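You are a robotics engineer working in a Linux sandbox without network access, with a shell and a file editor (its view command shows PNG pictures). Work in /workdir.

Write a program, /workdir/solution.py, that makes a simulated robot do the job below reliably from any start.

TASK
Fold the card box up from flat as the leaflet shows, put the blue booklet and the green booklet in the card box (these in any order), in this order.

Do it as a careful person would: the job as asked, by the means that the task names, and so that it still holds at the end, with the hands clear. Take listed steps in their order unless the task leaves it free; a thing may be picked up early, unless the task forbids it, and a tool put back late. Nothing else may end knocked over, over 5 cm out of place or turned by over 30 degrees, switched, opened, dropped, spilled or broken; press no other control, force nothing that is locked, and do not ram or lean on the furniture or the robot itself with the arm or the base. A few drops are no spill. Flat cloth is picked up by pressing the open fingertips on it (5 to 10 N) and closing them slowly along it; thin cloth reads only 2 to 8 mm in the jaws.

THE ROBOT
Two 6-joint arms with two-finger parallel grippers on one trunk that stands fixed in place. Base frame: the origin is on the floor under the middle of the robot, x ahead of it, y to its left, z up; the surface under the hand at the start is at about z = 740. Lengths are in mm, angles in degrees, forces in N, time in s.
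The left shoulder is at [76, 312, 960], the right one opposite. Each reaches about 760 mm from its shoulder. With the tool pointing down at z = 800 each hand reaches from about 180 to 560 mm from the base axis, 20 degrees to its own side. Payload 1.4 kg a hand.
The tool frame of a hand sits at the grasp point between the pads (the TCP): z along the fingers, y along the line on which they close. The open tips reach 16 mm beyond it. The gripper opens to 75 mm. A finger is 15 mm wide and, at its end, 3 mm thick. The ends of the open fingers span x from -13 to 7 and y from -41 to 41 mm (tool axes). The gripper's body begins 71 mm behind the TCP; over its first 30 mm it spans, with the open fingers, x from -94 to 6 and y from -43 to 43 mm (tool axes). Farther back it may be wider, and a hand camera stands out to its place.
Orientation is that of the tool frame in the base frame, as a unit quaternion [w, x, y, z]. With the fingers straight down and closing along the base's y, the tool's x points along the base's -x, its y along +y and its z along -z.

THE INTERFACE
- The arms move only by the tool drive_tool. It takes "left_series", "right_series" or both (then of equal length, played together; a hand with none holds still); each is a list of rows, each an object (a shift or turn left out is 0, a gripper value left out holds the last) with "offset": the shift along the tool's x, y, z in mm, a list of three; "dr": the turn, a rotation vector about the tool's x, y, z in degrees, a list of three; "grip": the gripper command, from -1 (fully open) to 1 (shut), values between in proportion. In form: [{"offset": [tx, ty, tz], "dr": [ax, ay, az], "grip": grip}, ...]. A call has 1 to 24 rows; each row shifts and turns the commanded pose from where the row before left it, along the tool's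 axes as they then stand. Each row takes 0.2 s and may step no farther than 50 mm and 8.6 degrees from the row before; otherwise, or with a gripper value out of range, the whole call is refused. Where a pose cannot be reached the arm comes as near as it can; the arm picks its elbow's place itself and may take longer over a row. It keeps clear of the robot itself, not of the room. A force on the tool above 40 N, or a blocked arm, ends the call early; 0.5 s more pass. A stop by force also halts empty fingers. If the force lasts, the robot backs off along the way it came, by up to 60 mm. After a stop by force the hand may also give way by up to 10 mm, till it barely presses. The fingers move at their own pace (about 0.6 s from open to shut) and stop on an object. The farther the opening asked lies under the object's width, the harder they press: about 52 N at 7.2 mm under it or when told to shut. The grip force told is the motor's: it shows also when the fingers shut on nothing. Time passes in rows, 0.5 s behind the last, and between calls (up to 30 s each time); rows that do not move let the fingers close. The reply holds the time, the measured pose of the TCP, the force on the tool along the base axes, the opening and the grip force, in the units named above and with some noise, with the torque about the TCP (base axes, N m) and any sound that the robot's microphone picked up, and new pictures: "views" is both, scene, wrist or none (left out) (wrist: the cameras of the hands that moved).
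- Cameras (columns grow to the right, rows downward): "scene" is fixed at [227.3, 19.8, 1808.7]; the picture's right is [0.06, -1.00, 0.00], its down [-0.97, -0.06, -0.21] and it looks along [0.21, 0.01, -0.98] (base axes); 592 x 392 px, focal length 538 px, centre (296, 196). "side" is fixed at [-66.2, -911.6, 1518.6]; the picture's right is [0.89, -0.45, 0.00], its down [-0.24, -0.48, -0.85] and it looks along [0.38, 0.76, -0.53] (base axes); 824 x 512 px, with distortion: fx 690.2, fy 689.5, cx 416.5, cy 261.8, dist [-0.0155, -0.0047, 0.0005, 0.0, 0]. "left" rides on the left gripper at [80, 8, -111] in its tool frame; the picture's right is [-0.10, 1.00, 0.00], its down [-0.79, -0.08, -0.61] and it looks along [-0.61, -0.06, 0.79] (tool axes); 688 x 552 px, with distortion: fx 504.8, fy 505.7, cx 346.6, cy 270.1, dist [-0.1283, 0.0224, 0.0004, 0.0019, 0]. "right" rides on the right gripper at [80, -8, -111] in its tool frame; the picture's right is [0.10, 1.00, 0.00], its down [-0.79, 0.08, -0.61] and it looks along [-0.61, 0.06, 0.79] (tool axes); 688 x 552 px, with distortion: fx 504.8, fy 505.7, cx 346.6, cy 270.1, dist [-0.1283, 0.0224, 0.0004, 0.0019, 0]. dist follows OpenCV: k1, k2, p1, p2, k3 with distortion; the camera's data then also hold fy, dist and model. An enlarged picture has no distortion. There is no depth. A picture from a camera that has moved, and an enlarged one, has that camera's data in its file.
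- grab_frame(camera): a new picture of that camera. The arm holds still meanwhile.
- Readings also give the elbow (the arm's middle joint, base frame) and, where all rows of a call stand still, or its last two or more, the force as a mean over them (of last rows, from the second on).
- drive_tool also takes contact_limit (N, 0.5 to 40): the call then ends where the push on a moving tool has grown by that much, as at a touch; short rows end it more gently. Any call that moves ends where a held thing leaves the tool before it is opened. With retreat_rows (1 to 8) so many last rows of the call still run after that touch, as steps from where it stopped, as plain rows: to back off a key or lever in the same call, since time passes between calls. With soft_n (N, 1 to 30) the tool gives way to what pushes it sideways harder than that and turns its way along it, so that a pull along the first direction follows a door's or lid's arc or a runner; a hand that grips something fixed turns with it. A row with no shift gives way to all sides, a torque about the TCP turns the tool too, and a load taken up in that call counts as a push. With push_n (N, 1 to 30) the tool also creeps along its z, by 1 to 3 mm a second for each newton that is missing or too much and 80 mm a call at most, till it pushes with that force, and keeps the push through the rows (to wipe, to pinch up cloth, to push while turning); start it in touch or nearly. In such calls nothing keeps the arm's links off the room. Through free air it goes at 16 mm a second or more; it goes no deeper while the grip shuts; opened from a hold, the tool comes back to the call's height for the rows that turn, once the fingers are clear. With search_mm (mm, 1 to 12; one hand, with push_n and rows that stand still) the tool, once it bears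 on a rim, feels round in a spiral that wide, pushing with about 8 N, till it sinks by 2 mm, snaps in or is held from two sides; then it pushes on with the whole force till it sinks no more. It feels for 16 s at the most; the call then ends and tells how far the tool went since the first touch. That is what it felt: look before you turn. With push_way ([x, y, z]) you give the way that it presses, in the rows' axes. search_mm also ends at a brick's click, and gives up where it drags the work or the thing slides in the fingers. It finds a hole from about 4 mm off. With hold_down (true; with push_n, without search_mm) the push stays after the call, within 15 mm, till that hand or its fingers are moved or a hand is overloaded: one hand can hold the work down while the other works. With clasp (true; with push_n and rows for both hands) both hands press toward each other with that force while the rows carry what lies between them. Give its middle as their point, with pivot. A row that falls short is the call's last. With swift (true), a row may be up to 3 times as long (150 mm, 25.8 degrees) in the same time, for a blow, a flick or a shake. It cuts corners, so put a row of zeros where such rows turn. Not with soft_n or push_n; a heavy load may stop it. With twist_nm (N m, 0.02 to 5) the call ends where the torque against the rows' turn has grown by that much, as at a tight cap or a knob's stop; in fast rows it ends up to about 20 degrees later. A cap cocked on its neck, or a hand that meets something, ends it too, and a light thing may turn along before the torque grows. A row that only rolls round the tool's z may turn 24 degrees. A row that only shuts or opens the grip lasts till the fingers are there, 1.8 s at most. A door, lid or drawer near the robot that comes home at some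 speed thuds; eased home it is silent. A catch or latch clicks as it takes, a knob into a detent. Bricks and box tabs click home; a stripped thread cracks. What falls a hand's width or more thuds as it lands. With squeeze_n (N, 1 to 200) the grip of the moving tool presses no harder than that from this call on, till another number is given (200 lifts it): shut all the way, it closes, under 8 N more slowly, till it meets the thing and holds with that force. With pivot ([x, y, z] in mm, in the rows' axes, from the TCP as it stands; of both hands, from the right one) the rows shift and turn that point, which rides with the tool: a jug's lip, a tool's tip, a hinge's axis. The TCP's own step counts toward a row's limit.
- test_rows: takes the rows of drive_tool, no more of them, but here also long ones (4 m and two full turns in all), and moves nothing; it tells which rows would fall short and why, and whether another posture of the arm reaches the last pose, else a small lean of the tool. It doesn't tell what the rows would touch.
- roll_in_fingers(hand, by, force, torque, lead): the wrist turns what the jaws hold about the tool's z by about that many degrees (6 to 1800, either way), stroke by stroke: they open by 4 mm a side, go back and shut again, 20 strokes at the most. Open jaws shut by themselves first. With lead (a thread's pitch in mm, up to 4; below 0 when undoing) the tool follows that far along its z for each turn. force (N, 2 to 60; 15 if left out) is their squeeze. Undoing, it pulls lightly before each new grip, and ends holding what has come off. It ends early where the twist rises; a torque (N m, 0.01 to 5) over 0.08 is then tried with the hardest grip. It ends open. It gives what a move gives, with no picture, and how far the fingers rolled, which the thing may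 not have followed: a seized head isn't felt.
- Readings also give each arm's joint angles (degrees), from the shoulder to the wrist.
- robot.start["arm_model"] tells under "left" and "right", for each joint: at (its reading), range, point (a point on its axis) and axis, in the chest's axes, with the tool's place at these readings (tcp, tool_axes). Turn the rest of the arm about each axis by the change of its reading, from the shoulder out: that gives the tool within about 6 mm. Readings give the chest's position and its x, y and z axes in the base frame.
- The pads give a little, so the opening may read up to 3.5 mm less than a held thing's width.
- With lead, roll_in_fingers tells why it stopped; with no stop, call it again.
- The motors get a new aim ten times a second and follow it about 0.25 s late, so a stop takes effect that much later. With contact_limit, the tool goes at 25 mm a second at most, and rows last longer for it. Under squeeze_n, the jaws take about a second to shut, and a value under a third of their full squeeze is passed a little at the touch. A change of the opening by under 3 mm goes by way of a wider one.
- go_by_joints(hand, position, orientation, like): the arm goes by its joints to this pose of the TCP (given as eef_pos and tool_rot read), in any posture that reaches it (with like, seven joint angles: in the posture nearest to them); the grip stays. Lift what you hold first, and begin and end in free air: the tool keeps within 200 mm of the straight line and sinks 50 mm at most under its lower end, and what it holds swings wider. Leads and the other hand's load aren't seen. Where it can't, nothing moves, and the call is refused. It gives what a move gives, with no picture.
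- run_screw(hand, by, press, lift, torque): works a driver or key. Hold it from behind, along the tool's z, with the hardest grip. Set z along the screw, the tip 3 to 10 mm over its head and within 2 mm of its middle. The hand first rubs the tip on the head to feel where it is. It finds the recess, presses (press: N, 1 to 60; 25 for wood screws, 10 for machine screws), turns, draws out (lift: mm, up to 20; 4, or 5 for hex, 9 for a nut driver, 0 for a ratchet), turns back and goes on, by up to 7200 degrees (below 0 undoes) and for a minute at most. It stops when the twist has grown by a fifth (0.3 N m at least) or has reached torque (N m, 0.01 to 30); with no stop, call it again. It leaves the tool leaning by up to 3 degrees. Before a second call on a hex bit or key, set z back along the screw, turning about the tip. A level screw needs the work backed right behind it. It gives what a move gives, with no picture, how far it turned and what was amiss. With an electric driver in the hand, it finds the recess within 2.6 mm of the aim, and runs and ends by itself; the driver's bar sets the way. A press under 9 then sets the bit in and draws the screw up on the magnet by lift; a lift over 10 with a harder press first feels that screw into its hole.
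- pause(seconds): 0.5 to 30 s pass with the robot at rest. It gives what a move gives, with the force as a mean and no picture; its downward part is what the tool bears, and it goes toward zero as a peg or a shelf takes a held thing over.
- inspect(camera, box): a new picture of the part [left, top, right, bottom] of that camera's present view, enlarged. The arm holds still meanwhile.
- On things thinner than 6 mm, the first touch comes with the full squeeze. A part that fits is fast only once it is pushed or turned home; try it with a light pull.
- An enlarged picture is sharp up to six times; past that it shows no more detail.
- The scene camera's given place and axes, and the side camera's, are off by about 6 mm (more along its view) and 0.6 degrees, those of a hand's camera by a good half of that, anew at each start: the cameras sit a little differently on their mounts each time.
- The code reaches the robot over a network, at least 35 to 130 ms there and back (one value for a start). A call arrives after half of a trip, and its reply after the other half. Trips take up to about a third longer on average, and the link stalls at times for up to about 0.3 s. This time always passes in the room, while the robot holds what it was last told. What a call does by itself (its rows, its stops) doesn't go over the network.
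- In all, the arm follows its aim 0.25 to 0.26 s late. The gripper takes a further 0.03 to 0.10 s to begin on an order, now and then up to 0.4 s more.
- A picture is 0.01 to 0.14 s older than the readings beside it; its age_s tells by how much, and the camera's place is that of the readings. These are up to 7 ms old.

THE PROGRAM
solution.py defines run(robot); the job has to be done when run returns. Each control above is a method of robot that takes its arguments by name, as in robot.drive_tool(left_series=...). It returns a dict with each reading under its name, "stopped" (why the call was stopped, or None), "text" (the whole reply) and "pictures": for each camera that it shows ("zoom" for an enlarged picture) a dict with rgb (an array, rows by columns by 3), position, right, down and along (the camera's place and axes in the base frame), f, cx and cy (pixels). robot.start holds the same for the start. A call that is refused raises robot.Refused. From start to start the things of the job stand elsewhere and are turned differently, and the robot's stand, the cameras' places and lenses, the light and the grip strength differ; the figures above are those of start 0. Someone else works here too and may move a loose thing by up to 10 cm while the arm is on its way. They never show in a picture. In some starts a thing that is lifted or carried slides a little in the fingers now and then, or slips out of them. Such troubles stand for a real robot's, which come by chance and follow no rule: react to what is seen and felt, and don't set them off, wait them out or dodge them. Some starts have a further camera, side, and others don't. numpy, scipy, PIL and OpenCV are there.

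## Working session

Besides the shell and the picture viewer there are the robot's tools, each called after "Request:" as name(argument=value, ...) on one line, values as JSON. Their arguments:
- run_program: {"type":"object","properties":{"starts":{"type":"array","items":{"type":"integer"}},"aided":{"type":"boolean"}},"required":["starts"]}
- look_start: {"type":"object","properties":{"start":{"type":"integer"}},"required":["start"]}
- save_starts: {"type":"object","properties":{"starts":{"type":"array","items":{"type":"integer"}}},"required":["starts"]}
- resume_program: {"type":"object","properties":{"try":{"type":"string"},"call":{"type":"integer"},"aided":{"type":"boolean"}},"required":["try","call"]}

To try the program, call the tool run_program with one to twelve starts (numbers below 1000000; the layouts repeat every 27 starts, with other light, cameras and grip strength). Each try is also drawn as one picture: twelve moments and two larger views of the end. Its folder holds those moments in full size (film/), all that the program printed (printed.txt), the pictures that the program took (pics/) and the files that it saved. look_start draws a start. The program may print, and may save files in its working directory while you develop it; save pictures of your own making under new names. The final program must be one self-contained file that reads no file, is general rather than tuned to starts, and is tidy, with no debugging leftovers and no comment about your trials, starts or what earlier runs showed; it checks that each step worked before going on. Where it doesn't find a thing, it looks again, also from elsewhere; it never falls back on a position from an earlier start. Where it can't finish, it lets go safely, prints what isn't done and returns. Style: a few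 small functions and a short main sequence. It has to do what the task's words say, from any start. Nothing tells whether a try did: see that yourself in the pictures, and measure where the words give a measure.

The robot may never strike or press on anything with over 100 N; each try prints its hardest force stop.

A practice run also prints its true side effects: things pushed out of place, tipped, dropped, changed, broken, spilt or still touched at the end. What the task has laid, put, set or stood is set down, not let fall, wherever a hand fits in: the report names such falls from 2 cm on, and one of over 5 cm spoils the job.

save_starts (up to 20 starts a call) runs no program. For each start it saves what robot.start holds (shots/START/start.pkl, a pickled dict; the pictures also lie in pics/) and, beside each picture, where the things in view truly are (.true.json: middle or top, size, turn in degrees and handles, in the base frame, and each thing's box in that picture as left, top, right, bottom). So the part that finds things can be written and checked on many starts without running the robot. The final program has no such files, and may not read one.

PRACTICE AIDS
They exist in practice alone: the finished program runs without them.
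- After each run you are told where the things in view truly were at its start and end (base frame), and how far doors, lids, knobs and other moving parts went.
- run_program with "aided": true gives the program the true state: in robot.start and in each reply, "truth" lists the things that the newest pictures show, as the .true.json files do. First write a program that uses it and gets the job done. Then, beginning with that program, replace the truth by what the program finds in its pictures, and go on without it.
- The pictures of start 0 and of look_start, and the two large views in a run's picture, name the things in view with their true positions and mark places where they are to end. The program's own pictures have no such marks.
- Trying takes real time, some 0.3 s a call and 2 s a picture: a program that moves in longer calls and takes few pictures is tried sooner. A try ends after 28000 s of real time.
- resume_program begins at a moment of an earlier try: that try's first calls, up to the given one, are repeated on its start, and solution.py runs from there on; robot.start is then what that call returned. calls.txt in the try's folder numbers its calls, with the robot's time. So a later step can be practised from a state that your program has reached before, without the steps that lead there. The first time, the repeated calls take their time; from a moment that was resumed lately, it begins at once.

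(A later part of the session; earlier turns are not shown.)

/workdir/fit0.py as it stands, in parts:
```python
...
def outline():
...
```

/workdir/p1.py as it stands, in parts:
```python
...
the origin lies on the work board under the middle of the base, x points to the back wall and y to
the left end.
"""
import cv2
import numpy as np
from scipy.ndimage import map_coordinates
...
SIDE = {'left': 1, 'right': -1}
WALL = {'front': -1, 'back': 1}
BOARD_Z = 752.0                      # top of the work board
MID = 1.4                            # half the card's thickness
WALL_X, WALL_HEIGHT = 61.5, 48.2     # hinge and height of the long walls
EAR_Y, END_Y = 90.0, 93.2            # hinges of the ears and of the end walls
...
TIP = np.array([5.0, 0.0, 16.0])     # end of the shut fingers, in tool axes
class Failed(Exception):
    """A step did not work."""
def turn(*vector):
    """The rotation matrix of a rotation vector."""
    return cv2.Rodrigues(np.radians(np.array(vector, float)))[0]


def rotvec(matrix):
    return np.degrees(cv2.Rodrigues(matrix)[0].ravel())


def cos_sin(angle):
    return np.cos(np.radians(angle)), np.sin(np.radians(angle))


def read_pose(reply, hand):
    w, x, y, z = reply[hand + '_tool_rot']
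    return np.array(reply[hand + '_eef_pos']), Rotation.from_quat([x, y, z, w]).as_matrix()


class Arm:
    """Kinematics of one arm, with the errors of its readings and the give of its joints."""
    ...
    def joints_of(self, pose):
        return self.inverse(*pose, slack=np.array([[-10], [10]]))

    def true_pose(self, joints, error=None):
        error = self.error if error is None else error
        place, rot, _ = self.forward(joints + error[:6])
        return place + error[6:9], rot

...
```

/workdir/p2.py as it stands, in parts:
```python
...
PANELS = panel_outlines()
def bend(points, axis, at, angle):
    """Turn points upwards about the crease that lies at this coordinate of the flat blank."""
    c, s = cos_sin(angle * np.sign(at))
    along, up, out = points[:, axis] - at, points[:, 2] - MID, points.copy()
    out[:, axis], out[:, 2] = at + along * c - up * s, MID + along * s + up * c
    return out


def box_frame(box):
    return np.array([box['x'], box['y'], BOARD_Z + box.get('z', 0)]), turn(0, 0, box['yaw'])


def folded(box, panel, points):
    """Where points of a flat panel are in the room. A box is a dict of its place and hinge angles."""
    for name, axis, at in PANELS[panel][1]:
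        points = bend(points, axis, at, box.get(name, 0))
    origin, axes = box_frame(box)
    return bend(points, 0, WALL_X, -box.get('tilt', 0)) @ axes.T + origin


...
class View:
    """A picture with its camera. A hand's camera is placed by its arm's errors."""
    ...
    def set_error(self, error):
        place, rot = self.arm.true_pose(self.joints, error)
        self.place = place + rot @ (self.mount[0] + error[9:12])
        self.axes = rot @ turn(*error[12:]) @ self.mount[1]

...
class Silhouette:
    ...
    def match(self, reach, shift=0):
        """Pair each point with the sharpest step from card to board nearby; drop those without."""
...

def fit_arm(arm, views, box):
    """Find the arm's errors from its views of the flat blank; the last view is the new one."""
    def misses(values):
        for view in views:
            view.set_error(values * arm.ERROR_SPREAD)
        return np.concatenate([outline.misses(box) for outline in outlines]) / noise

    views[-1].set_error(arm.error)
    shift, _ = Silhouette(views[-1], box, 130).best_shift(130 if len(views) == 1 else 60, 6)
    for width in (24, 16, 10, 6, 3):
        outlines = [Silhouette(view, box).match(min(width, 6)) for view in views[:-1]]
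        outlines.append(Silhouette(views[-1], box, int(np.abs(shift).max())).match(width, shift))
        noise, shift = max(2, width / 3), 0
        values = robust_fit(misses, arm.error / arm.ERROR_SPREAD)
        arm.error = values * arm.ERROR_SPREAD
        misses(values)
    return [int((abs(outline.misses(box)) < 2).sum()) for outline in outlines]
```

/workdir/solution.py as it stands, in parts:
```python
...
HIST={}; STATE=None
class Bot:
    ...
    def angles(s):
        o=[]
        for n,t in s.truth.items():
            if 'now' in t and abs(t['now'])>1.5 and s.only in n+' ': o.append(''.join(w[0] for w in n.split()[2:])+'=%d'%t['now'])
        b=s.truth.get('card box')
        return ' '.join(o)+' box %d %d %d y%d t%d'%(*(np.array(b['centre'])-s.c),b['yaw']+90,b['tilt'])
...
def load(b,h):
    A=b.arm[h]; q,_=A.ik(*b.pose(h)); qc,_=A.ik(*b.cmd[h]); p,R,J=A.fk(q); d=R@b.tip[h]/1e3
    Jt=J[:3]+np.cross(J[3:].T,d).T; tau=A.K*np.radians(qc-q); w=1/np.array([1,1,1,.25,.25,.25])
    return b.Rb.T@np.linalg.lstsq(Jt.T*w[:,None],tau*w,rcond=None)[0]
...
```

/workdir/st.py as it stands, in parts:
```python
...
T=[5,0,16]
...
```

```bash
cd /workdir; cat runs/*/log.txt | grep -E "NOTE|STOP" | sed 's/[0-9.]\+/N/g' | cut -c1-210 | sort | uniq -c | sort -rn | head -20; cat runs/057*/log.txt | cut -c1-170 | head -60; cat rect.py; head -c 1500 runs/057*/calls.txt
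```

```text
     11    NOTE right hand out of reach, approached as far as the arm can: row N (row N: the arm would meet the other arm; short by N mm and N degrees)
      7    NOTE stops so far: N, the hardest at N N
      6    NOTE taken
      5    NOTE right hand out of reach, approached as far as the arm can: row N (row N: the arm would meet the robot's body; short by N mm and N degrees)
      4    STOP row N (right hand): the held thing left the tool;
      4    NOTE right hand out of reach, approached as far as the arm can: row N (row N: joint N at its end (N is at the shoulder); short by N mm and N degrees)
      3    STOP row N (right hand): the force on the tool passed 
      3    STOP row N (left hand): the held thing left the tool; 
      3    NOTE left hand out of reach, approached as far as the arm can: row N (row N: the arm would meet the other arm; short by N mm and N degrees)
      3    NOTE heard: click, click
      2    STOP row N (right hand): the force on the tool passed
      2    NOTE left hand out of reach, approached as far as the arm can: row N (row N: joint N at its end (N is at the shoulder); short by N mm and N degrees)
      1    STOP row N (left hand): the force on the tool passed i
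      1    STOP row N (left hand): the arm was blocked; the comma
      1    NOTE the right forearm leant on something, up to N N
      1    NOTE right hand out of reach, approached as far as the arm can: row N (row N: the arm can't take that pose from this posture; short by N mm and N degrees)
65 move op 18.5 f 11 [90.5 76.4 90.1] tab 75.0 3.0 [-24 82 27] lean 1.1
66 move op 26.2 f 1 [88.3 85 76.8] tab 71.0 3.9 [-23 82 24] lean 1.1
67 jaw 0 {'squeeze_n': 32} op 8.8 f 35 [90.5 71.3 108.9] tab 86.8 2.4 [-24 87 24] lean 1.8
68 move op 10.1 f 30 [90.6 75 105.3] tab 86.8 1.9 [-23 86 23] lean 5.0
   NOTE heard: click, click
69 move op 13.7 f 33 [90.6 80.1 100.4] tab 86.8 1.3 [-22 85 22] lean 10.1
70 jaw 22 {'squeeze_n': 200} op 21.5 f 0 [89.5 80.2 98.9] tab 85.6 1.4 [-22 86 21] lean 11.9
71 move op 21.9 f 0 [89.5 80.2 98.9] tab 85.6 1.4 [-25 89 98] lean 0.5
73 released r [-52 -142 117] e [-2 0 -3] F [-3 1 0] op 30  lwt=80 lfe=89 liw=98 low=89 fw=83 lbe=89 bw=86 rbe=-12 box -1 1 1 y9 t0
75 grip l [-64 33 22] e [0 1 1] F [0 0 1] op 2  lwt=80 lfe=89 liw=98 low=89 fw=83 lbe=89 bw=86 rbe=-12 box 0 0 2 y9 t0
76 anchor l [-63 34 21] e [23 -22 23] F [0 0 8] op 2  lwt=80 lfe=89 liw=98 low=89 fw=87 lbe=89 bw=86 rbe=-12 box 1 0 1 y9 t0
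78 e15 r [46 -125 18] e [11 2 1] F [6 2 0] op 56  lwt=80 lfe=89 liw=98 low=89 fw=87 lbe=89 bw=87 rbe=36 box -1 -1 1 y9 t0
79 e45 r [28 -114 20] e [6 -2 0] F [7 1 -1] op 56  lwt=80 lfe=89 liw=98 low=89 fw=87 lbe=89 bw=87 rbe=65 box -1 -1 1 y9 t0
80 ear r [59 -68 22] e [0 -6 0] F [-6 -3 2] op 56  lwt=80 lfe=89 liw=98 low=89 fw=87 lbe=89 bw=87 rbe=135 box -1 -1 1 y9 t0
81 pinch r [56 -66 21] e [-3 -4 -1] F [-1 0 0] op 15  lwt=80 lfe=89 liw=98 low=89 fw=87 lbe=89 bw=87 rbe=160 box -1 0 1 y9 t0
83 rest r [49 -65 76] e [0 -3 -4] F [-3 -1 -1] op 45  lwt=80 lfe=89 liw=98 low=89 fw=87 lbe=89 bw=87 rbe=90 box -1 0 1 y9 t0
85 ear r [-60 -66 24] e [1 -4 2] F [0 -1 0] op 56  lwt=80 lfe=89 liw=98 low=89 fw=87 lbe=89 rfe=133 bw=87 rbe=90 box 0 0 1 y9 t0
86 pinch r [-59 -64 24] e [1 -1 2] F [0 -1 0] op 15  lwt=80 lfe=89 liw=98 low=89 fw=87 lbe=89 rfe=159 bw=87 rbe=90 box 0 0 1 y9 t0
88 rest r [-51 -64 77] e [-1 -2 -3] F [1 1 0] op 45  lwt=80 lfe=89 liw=98 low=89 fw=87 lbe=89 rfe=88 bw=87 rbe=90 box 0 0 1 y9 t0
90 lift l [-65 37 53] e [-3 3 -3] F [1 -1 -1] op 2  lwt=80 lfe=89 liw=98 low=89 fw=83 lbe=89 rfe=88 bw=87 rbe=90 box -3 4 27 y10 t5
91  r [-26 -181 8] e [-1 -1 -2] F [3 -1 -1] op 0  lwt=80 lfe=89 liw=98 low=89 fw=83 lbe=89 rfe=88 bw=87 rbe=90 box -3 4 27 y9 t5
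93  r [-24 -136 71] e [2 -7 -5] F [1 -2 -2] op 0  lwt=80 lfe=89 liw=98 low=89 fw=87 lbe=89 rfe=88 row=52 bw=87 rwt=8 rbe=90 riw=6 box 2 2 1 y9 t0
95  r [-25 -94 83] e [2 -5 -4] F [3 -1 -1] op 50  lwt=80 lfe=89 liw=98 low=89 fw=87 lbe=89 rfe=89 row=87 bw=87 rwt=5 rbe=90 riw=4 box 2 2 1 y9 t0
96 upright l [-63 35 20] e [21 -22 22] F [-2 -1 8] op 2  lwt=80 lfe=89 liw=98 low=89 fw=89 lbe=89 rfe=89 row=87 bw=87 rwt=5 rbe=90 riw=4 box 0 0 2 y9 t0
97  r [-27 -82 81] e [1 -10 -1] F [-3 -4 0] op 49  lwt=80 lfe=89 liw=98 low=89 fw=89 lbe=89 rfe=90 row=90 bw=87 rwt=13 rbe=90 riw=10 box 1 1 1 y9 t0
98  r [-27 -69 71] e [1 -5 9] F [0 -3 4] op 50  lwt=80 lfe=89 liw=98 low=89 fw=89 lbe=89 rfe=90 row=90 bw=87 rwt=42 rbe=90 riw=12 box 1 1 1 y9 t0
   STOP row 3 (right hand): the held thing left the tool;
100  r [-25 -93 37] e [0 0 0] F [1 0 2] op 27  lwt=80 lfe=89 liw=98 low=89 fw=88 lbe=89 rfe=89 row=89 bw=87 rwt=79 rbe=90 riw=2 box 2 2 2 y9 t0
   STOP row 5 (right hand): the held thing left the tool;
101  r [-25 -93 33] e [0 0 0] F [-4 -1 3] op 28  lwt=80 lfe=89 liw=98 low=89 fw=88 lbe=89 rfe=89 row=89 bw=87 rwt=91 rbe=89 riw=10 box 3 2 2 y9 t0
103  r [-26 -93 18] e [1 1 1] F [-4 -2 3] op 41  lwt=80 lfe=89 liw=98 low=89 fw=88 lbe=89 rfe=89 row=88 bw=87 rwt=98 rbe=89 riw=32 box 3 3 2 y9 t0
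   STOP row 2 (right hand): the held thing left the tool;
105 move op 40.5 f 0 [88.5 96.7 55.7] tab 63.7 5.8 [-24 -82 24] lean -1.2
106 move op 27.1 f 6 [88.9 94.2 65.7] tab 69.4 3.1 [-24 -83 22] lean -1.2
107 jaw 0 {'squeeze_n': 32} op 8.6 f 32 [90.5 70.5 109.7] tab 86.9 2.4 [-24 -88 20] lean -2.0
108 move op 9.5 f 31 [90.5 72.1 108] tab 86.7 2.3 [-22 -87 19] lean -4.5
109 move op 12.4 f 32 [90.6 72.5 107.7] tab 86.8 2.2 [-19 -85 20] lean -8.0
110 move op 16.3 f 33 [90.6 72.5 107.7] tab 86.8 2.2 [-18 -85 20] lean -13.1
111 jaw 22 {'squeeze_n': 200} op 22.3 f 0 [89.8 73.4 106.8] tab 86.8 2.2 [-19 -86 22] lean -18.4
112 move op 22.4 f 0 [89.5 76.8 102.1] tab 85.5 1.9 [-27 -90 96] lean -0.6
114 released l [-37 127 134] e [13 -11 13] F [-4 -2 0] op 30  lwt=80 lfe=89 liw=98 low=89 fw=84 lbe=89 rfe=89 row=89 bw=87 rwt=77 rbe=89 riw=101 box 18 -23 1 y9 t0
import json,cv2,numpy as np
def load(p):
    c=json.load(open(p+'.json')); c={k:(np.array(v) if isinstance(v,list) else v) for k,v in c.items()}
    c['rgb']=cv2.imread(p+'.png')[:,:,::-1].copy(); return c
def project(c,P):
    R=np.array([c['right'],c['down'],c['along']]); q=(np.asarray(P,float)-c['position'])@R.T
    x,y=q[...,0]/q[...,2],q[...,1]/q[...,2]
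    if 'dist' in c:
        k1,k2,p1,p2,k3=c['dist']; r=x*x+y*y; g=1+k1*r+k2*r*r+k3*r**3
        x,y=x*g+2*p1*x*y+p2*(r+2*x*x),y*g+p1*(r+2*y*y)+2*p2*x*y
    return np.stack([c['f']*x+c['cx'],c.get('fy',c['f'])*y+c['cy']],-1)
def top(c,cx,cy,z,hx,hy,s):
    X,Y=np.meshgrid(np.arange(hx,-hx,-1/s)+cx,np.arange(hy,-hy,-1/s)+cy,indexing='ij')
    uv=project(c,np.stack([X,Y,np.full_like(X,z)],-1)).astype(np.float32)
    return cv2.remap(c['rgb'],uv[...,0],uv[...,1],cv2.INTER_CUBIC)
1 3.0 s drive_tool
2 6.3 s drive_tool
3 9.9 s drive_tool
4 12.1 s drive_tool
5 13.8 s drive_tool
6 16.8 s drive_tool
7 17.9 s drive_tool
8 19.9 s drive_tool
9 22.3 s drive_tool
10 23.4 s drive_tool
11 24.6 s drive_tool
12 27.2 s drive_tool
13 29.2 s drive_tool
14 32.8 s pause
15 34.7 s drive_tool
16 37.9 s drive_tool
17 41.0 s drive_tool
18 43.6 s pause
19 45.1 s drive_tool
20 47.1 s drive_tool
21 49.7 s drive_tool
22 50.4 s drive_tool
23 51.2 s drive_tool
24 51.9 s drive_tool
25 52.7 s drive_tool
26 53.4 s drive_tool
27 54.2 s drive_tool
28 55.0 s drive_tool
29 55.7 s drive_tool
30 56.5 s drive_tool
31 57.4 s drive_tool
32 58.5 s drive_tool
33 59.9 s drive_tool
34 61.2 s drive_tool
35 65.8 s pause
36 71.2 s drive_tool
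37 72.3 s drive_tool
38 74.1 s drive_tool
39 76.2 s drive_tool
40 77.2 s drive_tool
41 79.2 s drive_tool
42 81.3 s drive_tool
43 82.9 s pause
44 85.1 s drive_tool
45 87.6 s drive_tool
46 90.4 s drive_tool
47 92.3 s drive_tool
48 93.9 s pause
49 96.1 s drive_tool
50 100.4 s drive_tool
51 102.0 s drive_tool
52 103.5 s drive_tool
53 105.5 s drive_tool
54 107.2 s drive_tool
55 108.6 s drive_tool
56 109.9 s drive_tool
57 110.9 s drive_tool
58 111.9 s drive_tool
59 112.8 s drive_tool
60 113.8 s drive_tool
61 115.3 s drive_tool
62 116.5 s drive_tool
63 119.0 s pause
64 121.3 s drive_tool
65 123.0 s drive_tool
66 123.7 s drive_tool
67 126.7 s drive_tool
68 128.1 s drive_tool
69 129.4 s drive_tool
70 131.1 s drive_tool
71 133.3 s drive_tool
72 136.2 s drive_tool
73 140.
```

```bash
cd /workdir; python3 - <<'E'
s=open('p1.py').read()
s=s.replace('''import cv2
import numpy''','''import re
from collections import namedtuple

import cv2
import numpy''')
s=s.replace('''y to
the left end.
"""''','''y to
the left end. Moves are written for the left hand; for the right one they are mirrored in y.
"""''')
open('p1.py','w').write(s)
s=open('p2.py').read()
s=s.replace('''    origin, axes = box_frame(box)
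    return bend(points, 0, WALL_X, -box.get('tilt', 0)) @ axes.T + origin
''','''    if 'tilt' in box and ('back', 0, WALL_X) not in PANELS[panel][1]:  # all but the back wall is tipped up
        points = bend(points, 0, WALL_X, -box['tilt'])
    origin, axes = box_frame(box)
    return points @ axes.T + origin
''')
s=s.replace('''def fit_arm(arm, views, box):
    """Find the arm's errors from its views of the flat blank; the last view is the new one."""
    def misses(values):
        for view in views:
            view.set_error(values * arm.ERROR_SPREAD)
        return np.concatenate([outline.misses(box) for outline in outlines]) / noise
''','''def fit_arm(arm, views, box, touches=()):
    """Find the arm's errors from its views of the flat blank (the last is new) and its touches on it."""
    def misses(values):
        error = values * arm.ERROR_SPREAD
        for view in views:
            view.set_error(error)
        tips = [place + rot @ TIP for place, rot in (arm.true_pose(joints, error) for joints in touches)]
        heights = np.repeat([tip[2] - BOARD_Z - 2 * MID for tip in tips], 60) / 4
        return np.concatenate([outline.misses(box) / noise for outline in outlines] + [heights])
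''')
open('p2.py','w').write(s)
E
cat > p3.py <<'E'


# ------------------------------------------------------------------------------------------ moving

# Where a point of the tool (tip) is to be, how the tool is turned, and with what force it pushes.
Aim = namedtuple('Aim', 'place rot tip force opening', defaults=(TIP, (0, 0, 0), None))
DOWN = np.diag([-1.0, 1.0, -1.0])


def across(back=0, inward=35):
    """Fingers down and closing across the box. Their tips lead backwards and inwards by these angles."""
    return turn(0, -back, 0) @ turn(-inward, 0, 0) @ turn(0, 0, -90) @ DOWN


def along(inward=0, yaw=0):
    """Fingers down and closing along the box."""
    return turn(-inward, 0, 0) @ turn(0, 0, yaw) @ DOWN


class Cell:
    """The robot's controls, its last readings and what is known of the box."""

    def __init__(self, robot):
        self.robot, self.reply, self.clicks = robot, robot.start, 0
        self.box = {'x': 420, 'y': 0, 'yaw': 0}
        self.hands = Hand(self, 'left'), Hand(self, 'right')

    def call(self, control, **arguments):
        try:
            reply = getattr(self.robot, control)(**arguments)
        except self.robot.Refused as refusal:
            raise Failed(f'{control} was refused: {refusal}')
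        self.reply = {**self.reply, **reply}
        self.clicks += reply['text'].count('click')
        return reply

    def pause(self, seconds):
        self.call('pause', seconds=seconds)

    def scene(self):
        return View(self.call('grab_frame', camera='scene')['pictures']['scene'])

    def move(self, ways, step=15):
        """Take each hand through its aims. A stop because the jaws lost touch does not end the way."""
        for _ in range(8):
            plans = {hand: hand.plan(aims, step) for hand, aims in ways.items()}
            done = self.play(plans)
            if done is None:
                return
            ways = {hand: ways[hand][plan[min(done, len(plan) - 1)][2]:] for hand, plan in plans.items()}
        raise Failed('the move keeps stopping')

    def play(self, plans):
        """Drive the planned rows. Gives the number of the row where the jaws lost touch, if they did."""
        length = max(len(plan) for plan in plans.values())
        for first in range(0, length, 24):
            count, series = min(24, length - first), {}
            for hand, plan in plans.items():
                rows = [row for row, _, _ in plan[first:first + count]]
                series[hand.name + '_series'] = rows + [{'offset': [0, 0, 0]}] * (count - len(rows))
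            reply = self.call('drive_tool', **series)
            trouble = reply['stopped'] or re.search(r'out of reach.*|$', reply['text']).group()
            for hand, plan in plans.items():
                hand.asked = hand.read() if trouble else plan[:first + count][-1][1]
            if 'left the tool' in trouble:
                return first + int(re.search(r'row (\d+)', trouble).group(1)) - 1
            if trouble:
                raise Failed(trouble)
        return None


class Hand:
    """One arm with its gripper. It keeps track of the pose last asked for, from which rows count."""

    def __init__(self, cell, name):
        self.cell, self.name, self.arm = cell, name, Arm(cell.robot.start, name)
        self.mirror = np.diag([1, SIDE[name], 1])
        self.asked = self.read()

    def read(self):
        return read_pose(self.cell.reply, self.name)

    def opening(self):
        return self.cell.reply[self.name + '_opening']

    def local(self, point):
        """A point of the room in the box's frame, as this hand has it."""
        origin, axes = box_frame(self.cell.box)
        return self.mirror @ axes.T @ (point - origin)

    def where(self, tip=TIP):
        place, rot = self.arm.true_pose(self.arm.joints_of(self.read()))
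        return self.local(place + rot @ self.mirror @ tip)

    def command(self, aim):
        origin, axes = box_frame(self.cell.box)
        axes = axes @ self.mirror
        return self.arm.command(origin + axes @ aim.place, axes @ aim.rot @ self.mirror,
                                self.mirror @ aim.tip, axes @ aim.force)

    def plan(self, aims, step):
        """The rows that lead through the aims, each with the pose that it asks for and its aim's number."""
        (place, rot), plan = self.asked, []
        for number, aim in enumerate(aims):
            goal, axes = self.command(aim)
            shift, twist = goal - place, rotvec(rot.T @ axes)
            count = int(max(1, np.ceil(np.linalg.norm(shift) / step), np.ceil(np.linalg.norm(twist) / 8)))
            for _ in range(count):
                row = {'offset': (rot.T @ shift / count).tolist(), 'dr': (twist / count).tolist()}
                if aim.opening is not None:
                    row['grip'] = 1 - aim.opening / 37.5
                place, rot = place + shift / count, rot @ turn(*twist / count)
                plan.append((row, (place, rot), number))
        return plan

    def move(self, *aims, step=15):
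        self.cell.move({self: aims}, step)

    def jump(self, aim):
        """Go to an aim in free air by the joints, which also sets the asked pose anew."""
        place, rot = self.command(aim)
        x, y, z, w = Rotation.from_matrix(rot).as_quat().tolist()
        reply = self.cell.call('go_by_joints', hand=self.name, position=place.tolist(), orientation=[w, x, y, z],
                               like=self.cell.reply[self.name + '_joint angles'])
        self.asked = self.read() if reply['stopped'] else (place, rot)

    def jaws(self, *openings, squeeze=200):
        rows = [{'grip': 1 - opening / 37.5} for opening in openings]
        if self.cell.call('drive_tool', squeeze_n=squeeze, **{self.name + '_series': rows})['stopped']:
            self.asked = self.read()

    def view(self):
        picture = self.cell.call('grab_frame', camera=self.name)['pictures'][self.name]
        return View(picture, self.arm, self.read())
E
cat > p4.py <<'E'


# ------------------------------------------------------------------------------- finding the blank

def park(hand):
    """Take the hand out of the scene camera's way."""
    place = hand.local(np.array([340, SIDE[hand.name] * 340, 890]))
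    hand.jump(Aim(place, along(0, -SIDE[hand.name] * hand.cell.box['yaw'])))


def find_blank(cell):
    """The flat blank as the scene camera sees it."""
    view, box = cell.scene(), cell.box
    for reach in (200, 20):
        box, agreeing = fit_box(view, box, {'x': 100, 'y': 100, 'yaw': 5, 'z': 8}, reach)
    if agreeing < 150:
        raise Failed('the blank is not to be seen')
    return {name: box[name] for name in ('x', 'y', 'yaw')}


def calibrate(hand):
    """Learn the arm's errors by looking at the flat blank in several postures and by touching it."""
    box, views = hand.cell.box, []
    x = np.clip(400 - box['x'], -120, 30)
    hand.arm.error = np.zeros(15)
    for place, rot in (((x, 150, 110), along()), ((x - 25, 100, 60), along(45)), ((x, 110, 110), across(0, 5)),
                       ((x - 20, 60, 90), across(25)), ((x, 110, 70), across())):
        hand.move(Aim(place, rot, opening=75), step=45)
        views.append(hand.view())
        fit_arm(hand.arm, views, box)
    x = np.clip(x, -40, 0)
    hand.move(Aim((x, 40, 60), across(), opening=0), Aim((x, 40, 18), across()), step=30)
    hand.move(*[Aim((x, 40, 3), across(), force=(0, 0, -5))] * 2, step=8)
    agreeing = fit_arm(hand.arm, views, box, [hand.arm.joints_of(hand.read())])
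    hand.move(Aim((x, 40, 60), across()), Aim((x, 200, 130), across(0, 5)), step=45)
    park(hand)
    if min(agreeing) < 40:
        raise Failed(f'the {hand.name} camera does not agree with the scene camera')


def see(hand, spread, least=50):
    """Update the box from this hand's camera. Spread says which values to fit, and how sure they are."""
    box, agreeing = fit_box(hand.view(), hand.cell.box, spread, 20)
    if agreeing < least:
        raise Failed('the box is not where it was')
    hand.cell.box = box
    return box


def look(hand, *hinges):
    """Look at the box from above this hand's end, and update its place and these hinges."""
    hand.jump(Aim((min(0, 420 - hand.cell.box['x']), 165, 130), across(0, 5)))
    hand.jaws(75)
    return see(hand, {'x': 15, 'y': 15, 'yaw': 6, **dict.fromkeys(hinges, 12)})


def drag_blank(hand):
    """Slide the blank on its board to where both hands reach it well."""
    for _ in range(3):
        x = look(hand)['x']
        shift = np.clip(x, 345, 484) - x
        if abs(shift) < 6:
            return
        at = lambda x, z, press=0, pull=0: Aim((x, 0, z), across(), force=(pull, 0, -press), opening=0)
        start, pull = 45 * np.sign(shift), 2 * np.sign(shift)
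        hand.move(at(start, 60), at(start, 16), step=30)
        hand.move(at(start, 3, 6), at(start, 3, 6, pull), at(start + shift, 3, 6, pull), at(start + shift, 3), step=8)
        hand.move(at(start + shift, 60), step=30)
        hand.cell.box['x'] += shift


# ---------------------------------------------------------------------------------- the long walls

def on_wall(y, angle, reach=21, lift=0, force=(0, 0, 0), opening=None):
    """The jaws astride the front wall, which stands at this angle, their tips at this reach from its hinge."""
    c, s = cos_sin(angle)
    return Aim((-WALL_X - reach * c, y, MID + reach * s + lift), across(90 - angle), TIP, force, opening)


def flick_front_edge(hand, y):
    """Rub the blank's front edge upwards with one pad, so that the base stays tipped up a little."""
    finger, rot = (5, -37.5, 16), across(5)
    hand.move(Aim((-126, y, 45), rot, finger, opening=75), Aim((-123, y, 12), rot, finger), step=40)
    hand.move(Aim((-120, y, 0), rot, finger, (0, 0, -3)), step=4)
    floor = hand.where(finger)[2]
    hand.move(Aim((-110, y, floor), rot, finger, (5.5, 0, -3)), step=5)
    hand.move(*[on_edge(y, floor, tilt, 5, 0, push) for tilt, push in ((8, 6), (21, 7), (36, 7))], step=50)
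    hand.move(Aim((-128, y, 100), rot, finger), step=30)
    return floor


def on_edge(y, floor, tilt, lean, depth, push):
    """The front finger on the edge of the tipped blank, with its tip reaching past it by depth."""
    (c, s), (lean_c, lean_s), rub = cos_sin(tilt), cos_sin(lean), min(2, 0.5 + tilt / 14)
    place = WALL_X - 171 * c + depth * lean_s, y, floor + 171 * s - depth * lean_c
    return Aim(place, across(lean), (5, -37.5, 16), (push * c + rub * s, 0, rub * c - push * s))


def raise_front(holder, worker, y=32):
    """Tip the blank up about the back wall's crease, take the front wall in the jaws and fold it."""
    cell = worker.cell
    pin = lambda z, force=(0, 0, 0): Aim((94, 5, z), across(), TIP, force, 0)
    worker.jump(Aim((max(-110, 290 - cell.box['x']), 200, 130), across(0, 5)))
    holder.move(pin(75), pin(16), step=40)
    holder.move(pin(3), pin(3, (-3, 0, -15)), step=8)
    for _ in range(5):
        floor = flick_front_edge(worker, y)
        cell.box['tilt'] = 4
        tilt = see(worker, {'x': 3, 'y': 3, 'yaw': 2, 'tilt': 5})['tilt']
        del cell.box['tilt']
        if tilt > 2:
            break
    else:
        raise Failed('the front edge does not come up')
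    height = 171 * cos_sin(tilt)[1]
    depth = min(20, height - 3)
    before = lambda x, z: Aim((x, y, z), across(12), (5, -37.5, 16))
    worker.move(before(-132, height + 10), step=30)
    worker.move(before(-124, floor + height - depth), on_edge(y, floor, tilt, 12, depth, 3.5), step=8)
    worker.move(*[on_edge(y, floor, t, lean, depth, 3.5) for t, lean in np.linspace((tilt, 12), (25, 25), 4)[1:]],
                step=25)
    worker.move(on_edge(y, floor, 31, 29, depth / 2 + 14, 2), on_edge(y, floor, 35, 32, 30, 1),
                on_edge(y, floor, 38, 35, 32, 0))

    def pinching(tilt, angle, shift=0, force=(0, 0, 0), opening=None):
        c, s = cos_sin(tilt)
        aim = on_wall(y, angle, 22, floor + 123 * s, force, opening)
        return aim._replace(place=np.add(aim.place, (shift + 123 * (1 - c), 0, 0)))

    worker.move(*[pinching(50, 55, opening=opening) for opening in (60, 40, 20, 0, 0, 0, 0)], step=40)
    if worker.opening() < 0.8:
        raise Failed('the front wall is not in the jaws')
    worker.move(pinching(58, 66, force=(1.7, 0, 1.1)), pinching(68, 76, force=(1.9, 0, 0.7)), step=12)
    cell.pause(3)
    worker.move(pinching(58, 64), pinching(46, 56))
    holder.move(pin(12), Aim((100, 40, 60), across()), Aim((50, 130, 120), across()), step=25)
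    shift = np.clip(385 - cell.box['x'], -60, 35)
    worker.move(pinching(30, 60, shift / 2), pinching(15, 65, shift), pinching(0, 75, shift, (0, 0, -2)),
                pinching(0, 98, shift, (0, 0, -3)))
    cell.pause(2)
    cell.box.update(x=cell.box['x'] + shift, front=98, back=38)


def steady(holder, angle, force):
    """Hold the front wall at this angle and press the box on the board with it."""
    holder.move(on_wall(holder.where()[1], angle, force=force))
    holder.cell.box['front'] = angle


def wipe_back_wall(holder, worker, press, y=50):
    """Fold the back wall over onto the base with one pad and press it there, so that it stays upright."""
    rot, finger, anchor = across(-8, 22), (5, 20, 16), holder.where()[0]

    def pad(angle, push):
        c, s = cos_sin(angle)
        return Aim((61.4 + 48 * c, y, 48 * s - 13.5), rot, finger, (-push, 0, 0.4 * push * c))

    def tip(angle, radius, push, force=None):
        c, s = cos_sin(angle)
        place = WALL_X + holder.where()[0] - anchor + radius * c, y, MID + radius * s
        return Aim(place, rot, finger, force or (-push * s, 0, push * c))

    def polar():
        x, _, z = worker.where(finger) - (WALL_X + holder.where()[0] - anchor, 0, MID)
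        return np.degrees(np.arctan2(z, x)) % 360, np.hypot(x, z)

    rest = min(worker.cell.box['back'], 85)
    c, s = cos_sin(rest)
    worker.move(Aim((74 + 48 * c, y, 75), rot, finger, opening=40),
                Aim((74 + 48 * c, y, max(7, 48 * s - 14)), rot, finger), step=25)
    worker.move(*[pad(*point) for point in np.linspace((rest, 1.5), (85, 4), 5)], step=12)
    push, radius, (angle, now) = 4, 33, polar()
    for _ in range(22):
        if angle > 150 or push > (9 if angle > 122 else 13):
            break
        goal = angle + 11
        worker.move(tip(goal, radius, push))
        angle, now = polar()
        push, radius = max(2, push + 0.127 * (goal - angle)), np.clip(radius + (33 - now) / 2, 26, 40)
    for force in np.linspace(14, press, 3):
        if polar()[0] < 165:
            worker.move(tip(polar()[0] + 3, 34, 0, (-4, 0, -force)), step=6)
    worker.cell.pause(4)
    worker.move(tip(150, 33, 5), tip(120, 33, 2), tip(90, 33, 0), Aim((78, y, 35), rot, finger),
                Aim((78, y, 75), rot, finger), Aim((50, y + 100, 120), rot, finger))
    worker.cell.box['back'] = 85


def fold_back_wall(holder, worker):
    look(worker, 'front', 'back')
    steady(holder, 65, (2, 0, -12))
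    for press in (26, 30, 34):
        wipe_back_wall(holder, worker, press)
        if look(worker, 'front', 'back', 'left back ear', 'right back ear')['back'] > 82:
            return
    raise Failed('the back wall does not stay up')


# ---------------------------------------------------------------------------------------- the ends

def fold_ear(hand, wall):
    """Sweep an ear round with one finger, then pinch it against its wall, so that it rests square."""
    sx, rot, ear = WALL[wall], across(0, 32), f'{hand.name} {wall} ear'

    def sweep(angle, z=20):
        (c, s), push = cos_sin(angle), np.interp(angle, (-30, 0, 45, 135), (0, 3.5, 3.5, 0))
        place = sx * (65 - 40 * s + 9 * c), EAR_Y + 40 * c + 9 * s, z
        return Aim(place, rot, (-2, sx * -28, 16), (-sx * push * c, -push * s, 0), 56)

    def astride(x, z, opening):
        return Aim((sx * x, 62, z), rot, (-2, 0, 16), opening=opening)

    first = min(hand.cell.box.get(ear, 0), 0) - 25
    hand.move(sweep(first, 75), sweep(first), step=25)
    hand.move(*[sweep(angle) for angle in np.linspace(first, 120, 11)[1:]], astride(60, 22, 56), step=12)
    hand.jaws(40, 25, 15, 15)
    hand.cell.pause(1)
    hand.move(*[astride(64 - opening / 2, 22, opening) for opening in (20, 35, 45)],
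              astride(39, 30, 45), astride(50, 80, 45))
    hand.cell.box[ear] = 88


def on_flap(y, z, lean, opening=0, finger=-1, push=0, press=0):
    """The inner (-1) or the outer (1) finger's tip at the box's end, pushing inwards and pressing down."""
    return Aim((-25, y, z), along(lean), (0, finger * opening / 2, 16), (0, -push, -press), opening)


def sweep_flap(holder, worker):
    """Lift the box, get a finger under the end flap and sweep it up and over the ears."""
    cell, y = worker.cell, holder.where()[1]
    worker.move(on_flap(170, 110, 10), on_flap(214, 80, 45), on_flap(216, 36, 45), step=30)
    holder.move(on_wall(y, 84, lift=56))
    worker.move(on_flap(210, 30, 45), on_flap(180, 28, 45))
    cell.move({holder: [on_wall(y, 84), on_wall(y, 84, force=(0, 0, -8))],
               worker: [on_flap(176, 28, 45), on_flap(173, 29, 45, push=0.5, press=-1)]})
    worker.move(on_flap(165, 43, 45, push=1, press=-1), on_flap(152, 59, 45, push=1, press=-1),
                on_flap(135, 72, 45, push=1.5, press=-0.5))
    worker.move(*[on_flap(135, 72, 45, opening, push=1.5) for opening in (25, 50, 50, 50)])
    worker.move(on_flap(115, 81, 45, 50, push=2), on_flap(96, 83, 45, 50, push=2.5))
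    steady(holder, 90, (0, 0, -8))
    worker.move(on_flap(78, 82, 45, 50, push=2.5, press=1))
    worker.move(on_flap(65, 71, 43, 50, push=2, press=3))
    steady(holder, 90, (0, 0, -3))


def roll_flap_in(hand):
    """Crease the flap's top, roll its inner wall down and pinch the two walls together."""
    def astride(y, z, lean, opening=None, press=0):
        return Aim((-25, y, z), along(lean), (0, 0, 0), (0, 0, -press), opening)

    clicks = hand.cell.clicks
    for z, opening, press in ((33, 42, 4), (33, 34, 6), (33, 27, 9), (30, 24, 12)):
        hand.move(*[on_flap(96, z, 45, opening, 1, 3, press)] * 2)
    hand.cell.pause(2)
    hand.move(on_flap(96, 30, 40, 30, 1, 2, 8), on_flap(96, 30, 30, 40, 1, 2, 5), on_flap(96, 28, 20, 42, 1, 2, 4),
              on_flap(96, 26, 10, 38, 1, 1, 4))
    hand.move(astride(81, 36, 0, 31, 3), astride(83, 26, -2, 26, 5))
    hand.move(astride(87, 26, -2, press=3))
    hand.jaws(*[0] * 8, squeeze=32)
    for lean in (-8, -14):
        if hand.cell.clicks == clicks:
            hand.move(astride(90, hand.where((0, 0, 0))[2], lean, press=10))
    hand.jaws(22, 22)
    hand.move(astride(88, 35, 0), astride(88, 100, 0))


def press_ridge(hand, clicks, x=-10):
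    """Press the top of the end wall with the back of a finger till its tabs have clicked."""
    at = lambda z, press=0: Aim((x, 86, z), along(55), (0, 8, 0), (0, 0, -press), 0)
    hand.jump(at(105))
    hand.move(at(62), step=25)
    for press in (4, 10, 16, 22):
        if hand.cell.clicks < clicks:
            hand.move(at(52, press), at(52, press), step=10)
    hand.move(at(56), at(105), step=20)


def close_end(holder, worker):
    cell, end = worker.cell, worker.name
    clicks = cell.clicks + 2
    steady(holder, 89, (0, 0, -8))
    look(worker, 'back', f'{end} back ear')
    for wall in ('back', 'front'):
        fold_ear(worker, wall)
    look(worker, 'back')
    worker.jump(on_flap(170, 120, 10))
    sweep_flap(holder, worker)
    roll_flap_in(worker)
    if cell.clicks < clicks:
        press_ridge(worker, clicks)
    if cell.clicks < clicks:
        raise Failed(f'the tabs of the {end} end have not clicked')
    cell.box.update({f'{end} outer': 90, f'{end} top': 80, f'{end} inner': 100})


def let_go(holder):
    y = holder.where()[1]
    holder.move(on_wall(y, 87))
    holder.jaws(15, 30)
    holder.move(on_wall(y, 87, 80), Aim((-50, y + 120, 120), across()), step=20)


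def take_wall(hand, y=32):
    angle = look(hand, 'front', 'back')['front']
    hand.move(on_wall(y, angle, 80, opening=40), on_wall(y, angle), step=20)
    hand.jaws(25, 12, 0, 0)
    if hand.opening() < 0.8:
        raise Failed('the front wall is not in the jaws')


def fold_box(cell):
    left, right = cell.hands
    for hand in cell.hands:
        park(hand)
    cell.box = find_blank(cell)
    for hand in (right, left):
        calibrate(hand)
    drag_blank(left)
    raise_front(left, right)
    fold_back_wall(right, left)
    close_end(right, left)
    let_go(right)
    take_wall(left)
    close_end(left, right)
    let_go(left)


def run(robot):
    cell = Cell(robot)
    try:
        fold_box(cell)
    except Failed as failure:
        print('Not done:', failure)
E
cat > dev.py <<'E'


# ================= dev wrapper
import sys, pickle, time, builtins
np.set_printoptions(linewidth=200,formatter={'float':lambda x:'%g'%(round(x,1)+0)})
_f=open('log.txt','w'); TR={}; N=[0]; HIST={}; OFF=[None]; SEEN={}
def log(*a): _f.write(' '.join(map(str,a))+'\n'); _f.flush()
def print(*a): log('PRINT',*a); builtins.print(*a)
def _who():
    f=sys._getframe(2)
    while f.f_code.co_name in ('call','play','move','jaws','jump','view','pause','scene','_call','_move','_wrap','see','<lambda>'): f=f.f_back
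    return '%s:%d'%(f.f_code.co_name[:9],f.f_lineno-f.f_code.co_firstlineno)
def _ang():
    o=[''.join(w[0] for w in n.split()[2:])+'%d'%t['now'] for n,t in TR.items() if 'now' in t and abs(t['now'])>1.5 and abs(t['now']-SEEN.get(n,0))>1.5]
    SEEN.update({n:t['now'] for n,t in TR.items() if 'now' in t and abs(t['now']-SEEN.get(n,0))>1.5})
    return ' '.join(o)
def _err(cell):
    b=TR.get('card box')
    if not b or OFF[0] is None: return ''
    c0,y0,m0,my0=OFF[0]; p=turn(0,0,my0-y0)@(np.array(b['centre'])-c0)+m0
    return 'box%s'%np.array([p[0]-cell.box['x'],p[1]-cell.box['y'],b['yaw']+90-y0+my0-cell.box['yaw']]).round(1)+(' t%d'%b['tilt'] if b['tilt']>1 else '')
_c=Cell.call
def _call(s,control,**k):
    st={a:b for a,b in s.__dict__.items() if a not in('robot','hands','reply')}
    HIST[N[0]]=pickle.dumps((N[0],st,[{a:b for a,b in h.__dict__.items() if a not in('cell','arm')} for h in s.hands],[h.arm.__dict__ for h in s.hands],OFF[0]))
    r=_c(s,control,**k); N[0]+=1
    for t in r.get('truth',[]): TR[t['name']]=t
    for l in r['text'].split('\n'):
        if not re.match(r'taken|stops so far|time_s|(left|right)_|chest|stopped: None|\w+ joints allow|.*times; it has|truth',l) and l.strip(): log('   NOTE',N[0],l[:150])
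    if r['stopped']: log('   STOP',N[0],r['stopped'][:70])
    return r
Cell.call=_call
def _line(h,aim=None):
    o=[N[0],_who(),h.name[0]]
    if aim is not None:
        w=h.where(aim.tip); o+=[w.round(),'e',(w-aim.place).round()]
    log(*o,'op%.1f'%h.opening(),_ang(),_err(h.cell))
_m=Cell.move
def _move(s,ways,step=15):
    _m(s,ways,step)
    for h,a in ways.items(): _line(h,a[-1])
Cell.move=_move
_j=Hand.jump
def _wrap(h,aim): _j(h,aim); _line(h,aim)
Hand.jump=_wrap
_w=Hand.jaws
def _wrap(h,*a,**k): _w(h,*a,**k); _line(h)
Hand.jaws=_wrap
_fb=fit_box
def fit_box(view,box,spread,reach):
    b,n=_fb(view,box,spread,reach); full=lambda k:'card box '+k+('' if 'ear' in k else ' wall' if k.split()[-1]!='top' else '')
    tr=lambda k: TR.get(full('back' if k=='tilt' else k).replace(' top',' wall top'),{}).get('now',np.nan)
    log(N[0],'FIT n',n,' '.join('%s %.1f/%.1f'%(k,b.get(k,0),tr(k)) for k in spread if k not in('x','y','yaw','z')),np.array([b['x'],b['y'],b['yaw']]),_err(type('o',(),{'box':b})))
    return b,n
_fa=fit_arm
def fit_arm(arm,views,box,touches=()):
    e=arm.error; n=_fa(arm,views,box,touches)
    if touches: p,R=arm.true_pose(touches[0],e); q,Q=arm.true_pose(touches[0]); log('ARM',n,arm.error,'touch %.1f>%.1f'%((p+R@TIP)[2]-754.8,(q+Q@TIP)[2]-754.8))
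    return n
_fn=find_blank
def find_blank(cell):
    b=_fn(cell); t=TR.get('card box')
    if t and OFF[0] is None: OFF[0]=(np.array(t['centre']),t['yaw']+90,np.array([b['x'],b['y'],753]),b['yaw']); log('TRUE',np.array(t['centre']))
    return b
def restore(robot,state):
    n,st,hs,arms,OFF[0]=pickle.loads(state); N[0]=n; c=Cell.__new__(Cell); c.__dict__.update(st); c.robot=robot; c.reply=robot.start; H=[]
    for d,a in zip(hs,arms):
        h=Hand.__new__(Hand); h.__dict__.update(d); h.cell=c; h.arm=Arm.__new__(Arm); h.arm.__dict__.update(a); H.append(h)
    c.hands=tuple(H); return c
_run=run; STATE=None
def run(robot):
    for t in robot.start.get('truth',[]): TR[t['name']]=t
    try:
        if STATE:
            c=restore(robot,STATE)
            try: resumed(c,*c.hands)
            except Failed as e: print('Not done:',e)
        else: _run(robot)
    finally: pickle.dump(HIST,open('hist.pkl','wb')); log('END',N[0])
E
cat > mk.sh <<'E'
#!/bin/bash
# mk.sh -> dev build; mk.sh final; mk.sh RUNDIRPREFIX CALL 'python body of resumed(cell,left,right)'
cd /workdir
if [ "$1" = final ]; then cat p1.py p2.py p3.py p4.py > solution.py; exit; fi
cat p1.py p2.py p3.py p4.py dev.py > solution.py
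if [ -n "$2" ]; then python3 - "$@" >> solution.py <<'P'
import sys,glob,pickle
H=pickle.load(open(glob.glob('runs/%s*/hist.pkl'%sys.argv[1])[0],'rb')); print('STATE=%r'%H[int(sys.argv[2])])
print('def resumed(cell,left,right):\n'+''.join('    '+l+'\n' for l in sys.argv[3].split('\n')))
P
fi
python3 -m py_compile solution.py
E
chmod +x mk.sh; ./mk.sh
```

```text
(no output)
```

```bash
cd /workdir; cat > t3.py <<'E'
for f in '1234': exec(open('/workdir/p%s.py'%f).read())
import pickle,time
np.set_printoptions(linewidth=200,formatter={'float':lambda x:'%.1f'%x})
class R: start=pickle.load(open('shots/2/start.pkl','rb'))
c=Cell(R); c.box={'x':385,'y':18,'yaw':3}
for h in c.hands:
  for a in (on_wall(32,90,force=(0,0,-8)),on_flap(216,36,45),Aim((94,5,3),across()),Aim((0,165,130),across(0,5)),Aim((-10,86,105),along(55)),on_flap(170,120,10),on_wall(32,65)):
    t=time.time(); p,Q=h.command(a); t=time.time()-t; j=h.arm.joints_of((p,Q)); print(h.name,h.local(p+Q@h.mirror@a.tip)-a.place,rotvec((turn(0,0,3)@h.mirror@a.rot@h.mirror).T@Q),j,'%.3f'%t)
E
python3 t3.py
```

```text
left [-19.8 24.5 -21.3] [2.7 5.7 -2.8] [36.1 24.0 130.4 8.4 65.7 -45.2] 0.003
left [-0.0 -0.0 -0.0] [0.0 0.0 0.0] [-11.0 35.1 116.1 36.7 45.6 -11.3] 0.003
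left [-0.0 0.0 -0.0] [0.0 0.0 0.0] [26.6 50.0 84.0 26.9 60.1 -55.3] 0.003
left [0.0 -0.0 0.0] [0.0 0.0 0.0] [25.3 18.9 100.4 58.3 85.6 -61.7] 0.003
left [0.0 0.0 0.0] [-0.0 0.0 0.0] [7.3 27.5 115.9 22.3 36.3 17.5] 0.003
left [-0.0 0.0 -0.0] [0.0 0.0 0.0] [13.4 18.1 105.5 53.6 80.4 16.7] 0.002
left [-0.0 -0.0 0.0] [0.0 0.0 0.0] [47.9 16.7 149.8 -28.3 84.6 -45.1] 0.003
right [-20.6 23.5 -22.9] [-2.9 5.5 2.9] [39.1 28.5 123.0 12.5 64.6 -48.3] 0.003
right [-0.0 -0.0 -0.0] [0.0 0.0 0.0] [-4.0 39.6 107.5 39.9 45.4 -9.9] 0.004
right [-0.0 0.0 -0.0] [0.0 0.0 0.0] [31.0 56.3 71.7 33.8 59.6 -57.0] 0.003
right [0.0 -0.0 0.0] [-0.0 0.0 0.0] [29.3 25.1 91.8 60.9 85.5 -63.6] 0.003
right [0.0 0.0 0.0] [0.0 0.0 -0.0] [12.7 33.0 106.6 26.8 36.2 16.7] 0.003
right [-0.0 0.0 -0.0] [-0.0 -0.0 0.0] [18.4 24.4 96.6 56.3 80.4 15.6] 0.002
right [-0.0 0.0 -0.0] [0.0 0.0 0.0] [49.2 19.9 144.4 -25.6 81.5 -48.6] 0.003
```

Request:
run_program(starts=[2], aided=true)

```text
start 2: the program ran to its end; ended at 284 s after 174 calls; force stops 0; side effects: none; picture: runs/060_start2/film.png
truly, at the start (base frame, mm): card box middle [416.0, 18.0, 753.0], turned -90.0 degrees; blue booklet middle [472.0, 320.0, 763.0], turned -59.0 degrees; card box inside top [420.0, 18.0, 755.0], turned -90.0 degrees; green booklet middle [397.0, -329.0, 762.0], turned 54.0 degrees; card box right front ear middle [332.0, -100.0, 753.0], turned to 0.0 degrees (shut 90.0, open 0.0); card box left front ear middle [331.0, 134.0, 753.0], turned to 0.0 degrees (shut 90.0, open 0.0); card box right outer wall middle [417.0, -100.0, 753.0], turned to 0.0 degrees (shut 90.0, open 0.0); card box right wall top middle [417.0, -127.0, 753.0], turned to 0.0 degrees (shut 90.0, open 0.0); card box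 front wall middle [330.0, 17.0, 753.0], turned to -0.0 degrees (shut 90.0, open 0.0); card box left outer wall middle [415.0, 135.0, 753.0], turned to 0.0 degrees (shut 90.0, open 0.0); card box left wall top middle [415.0, 163.0, 753.0], turned to 0.0 degrees (shut 90.0, open 0.0); card box right inner wall middle [417.0, -154.0, 753.0], turned to 0.0 degrees (shut 90.0, open 0.0); card box left inner wall middle [415.0, 189.0, 753.0], turned to 0.0 degrees (shut 90.0, open 0.0); blue work board middle [406.0, 18.0, 746.0], turned -90.0 degrees; card box right back ear middle [501.0, -99.0, 753.0], turned to 0.0 degrees (shut 90.0, open 0.0); card box left back ear middle [500.0, 135.0, 753.0], turned to 0.0 degrees (shut 90.0, open 0.0)
truly, at the end (base frame, mm): card box middle [409.0, 19.0, 753.0], turned -87.0 degrees; blue booklet middle [472.0, 320.0, 763.0], turned -59.0 degrees; card box inside top [413.0, 19.0, 755.0], turned -87.0 degrees; green booklet middle [397.0, -330.0, 762.0], turned 54.0 degrees; card box right wall top middle [414.0, -71.0, 802.0], turned to 80.8 degrees (shut 90.0, open 0.0); card box right front ear middle [379.0, -73.0, 777.0], turned to 89.5 degrees (shut 90.0, open 0.0); card box right inner wall middle [414.0, -68.0, 779.0], turned to 98.2 degrees (shut 90.0, open 0.0); card box right outer wall middle [414.0, -75.0, 778.0], turned to 89.5 degrees (shut 90.0, open 0.0); card box right back ear middle [449.0, -70.0, 777.0], turned to 89.5 degrees (shut 90.0, open 0.0); card box front wall middle [348.0, 16.0, 778.0], turned to 89.1 degrees (shut 90.0, open 0.0); card box left wall top middle [405.0, 109.0, 802.0], turned to 80.9 degrees (shut 90.0, open 0.0); card box left front ear middle [370.0, 107.0, 777.0], turned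 to 89.5 degrees (shut 90.0, open 0.0); card box left outer wall middle [405.0, 112.0, 778.0], turned to 89.5 degrees (shut 90.0, open 0.0); blue work board middle [406.0, 18.0, 746.0], turned -90.0 degrees; card box left inner wall middle [405.0, 105.0, 779.0], turned to 98.1 degrees (shut 90.0, open 0.0); card box back wall middle [471.0, 22.0, 778.0], turned to 88.9 degrees (shut 90.0, open 0.0)
truly, parts that move: card box right front ear turns from 90 (shut) to 0 (open) degrees: 0 at the start, 0 to 159.2 on the way, 89.5 at the end; card box left front ear turns from 90 (shut) to 0 (open) degrees: 0 at the start, 0 to 157.9 on the way, 89.5 at the end; card box right outer wall turns from 90 (shut) to 0 (open) degrees: 0 at the start, 0 to 90.6 on the way, 89.5 at the end; card box right wall top turns from 90 (shut) to 0 (open) degrees: 0 at the start, 0 to 99.5 on the way, 80.8 at the end; card box front wall turns from 90 (shut) to 0 (open) degrees: -0 at the start, -0 to 95.1 on the way, 89.1 at the end; card box left outer wall turns from 90 (shut) to 0 (open) degrees: 0 at the start, 0 to 90.6 on the way, 89.5 at the end; card box left wall top turns from 90 (shut) to 0 (open) degrees: 0 at the start, 0 to 99.9 on the way, 80.9 at the end; card box right inner wall turns from 90 (shut) to 0 (open) degrees: 0 at the start, 0 to 105.9 on the way, 98.2 at the end
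```

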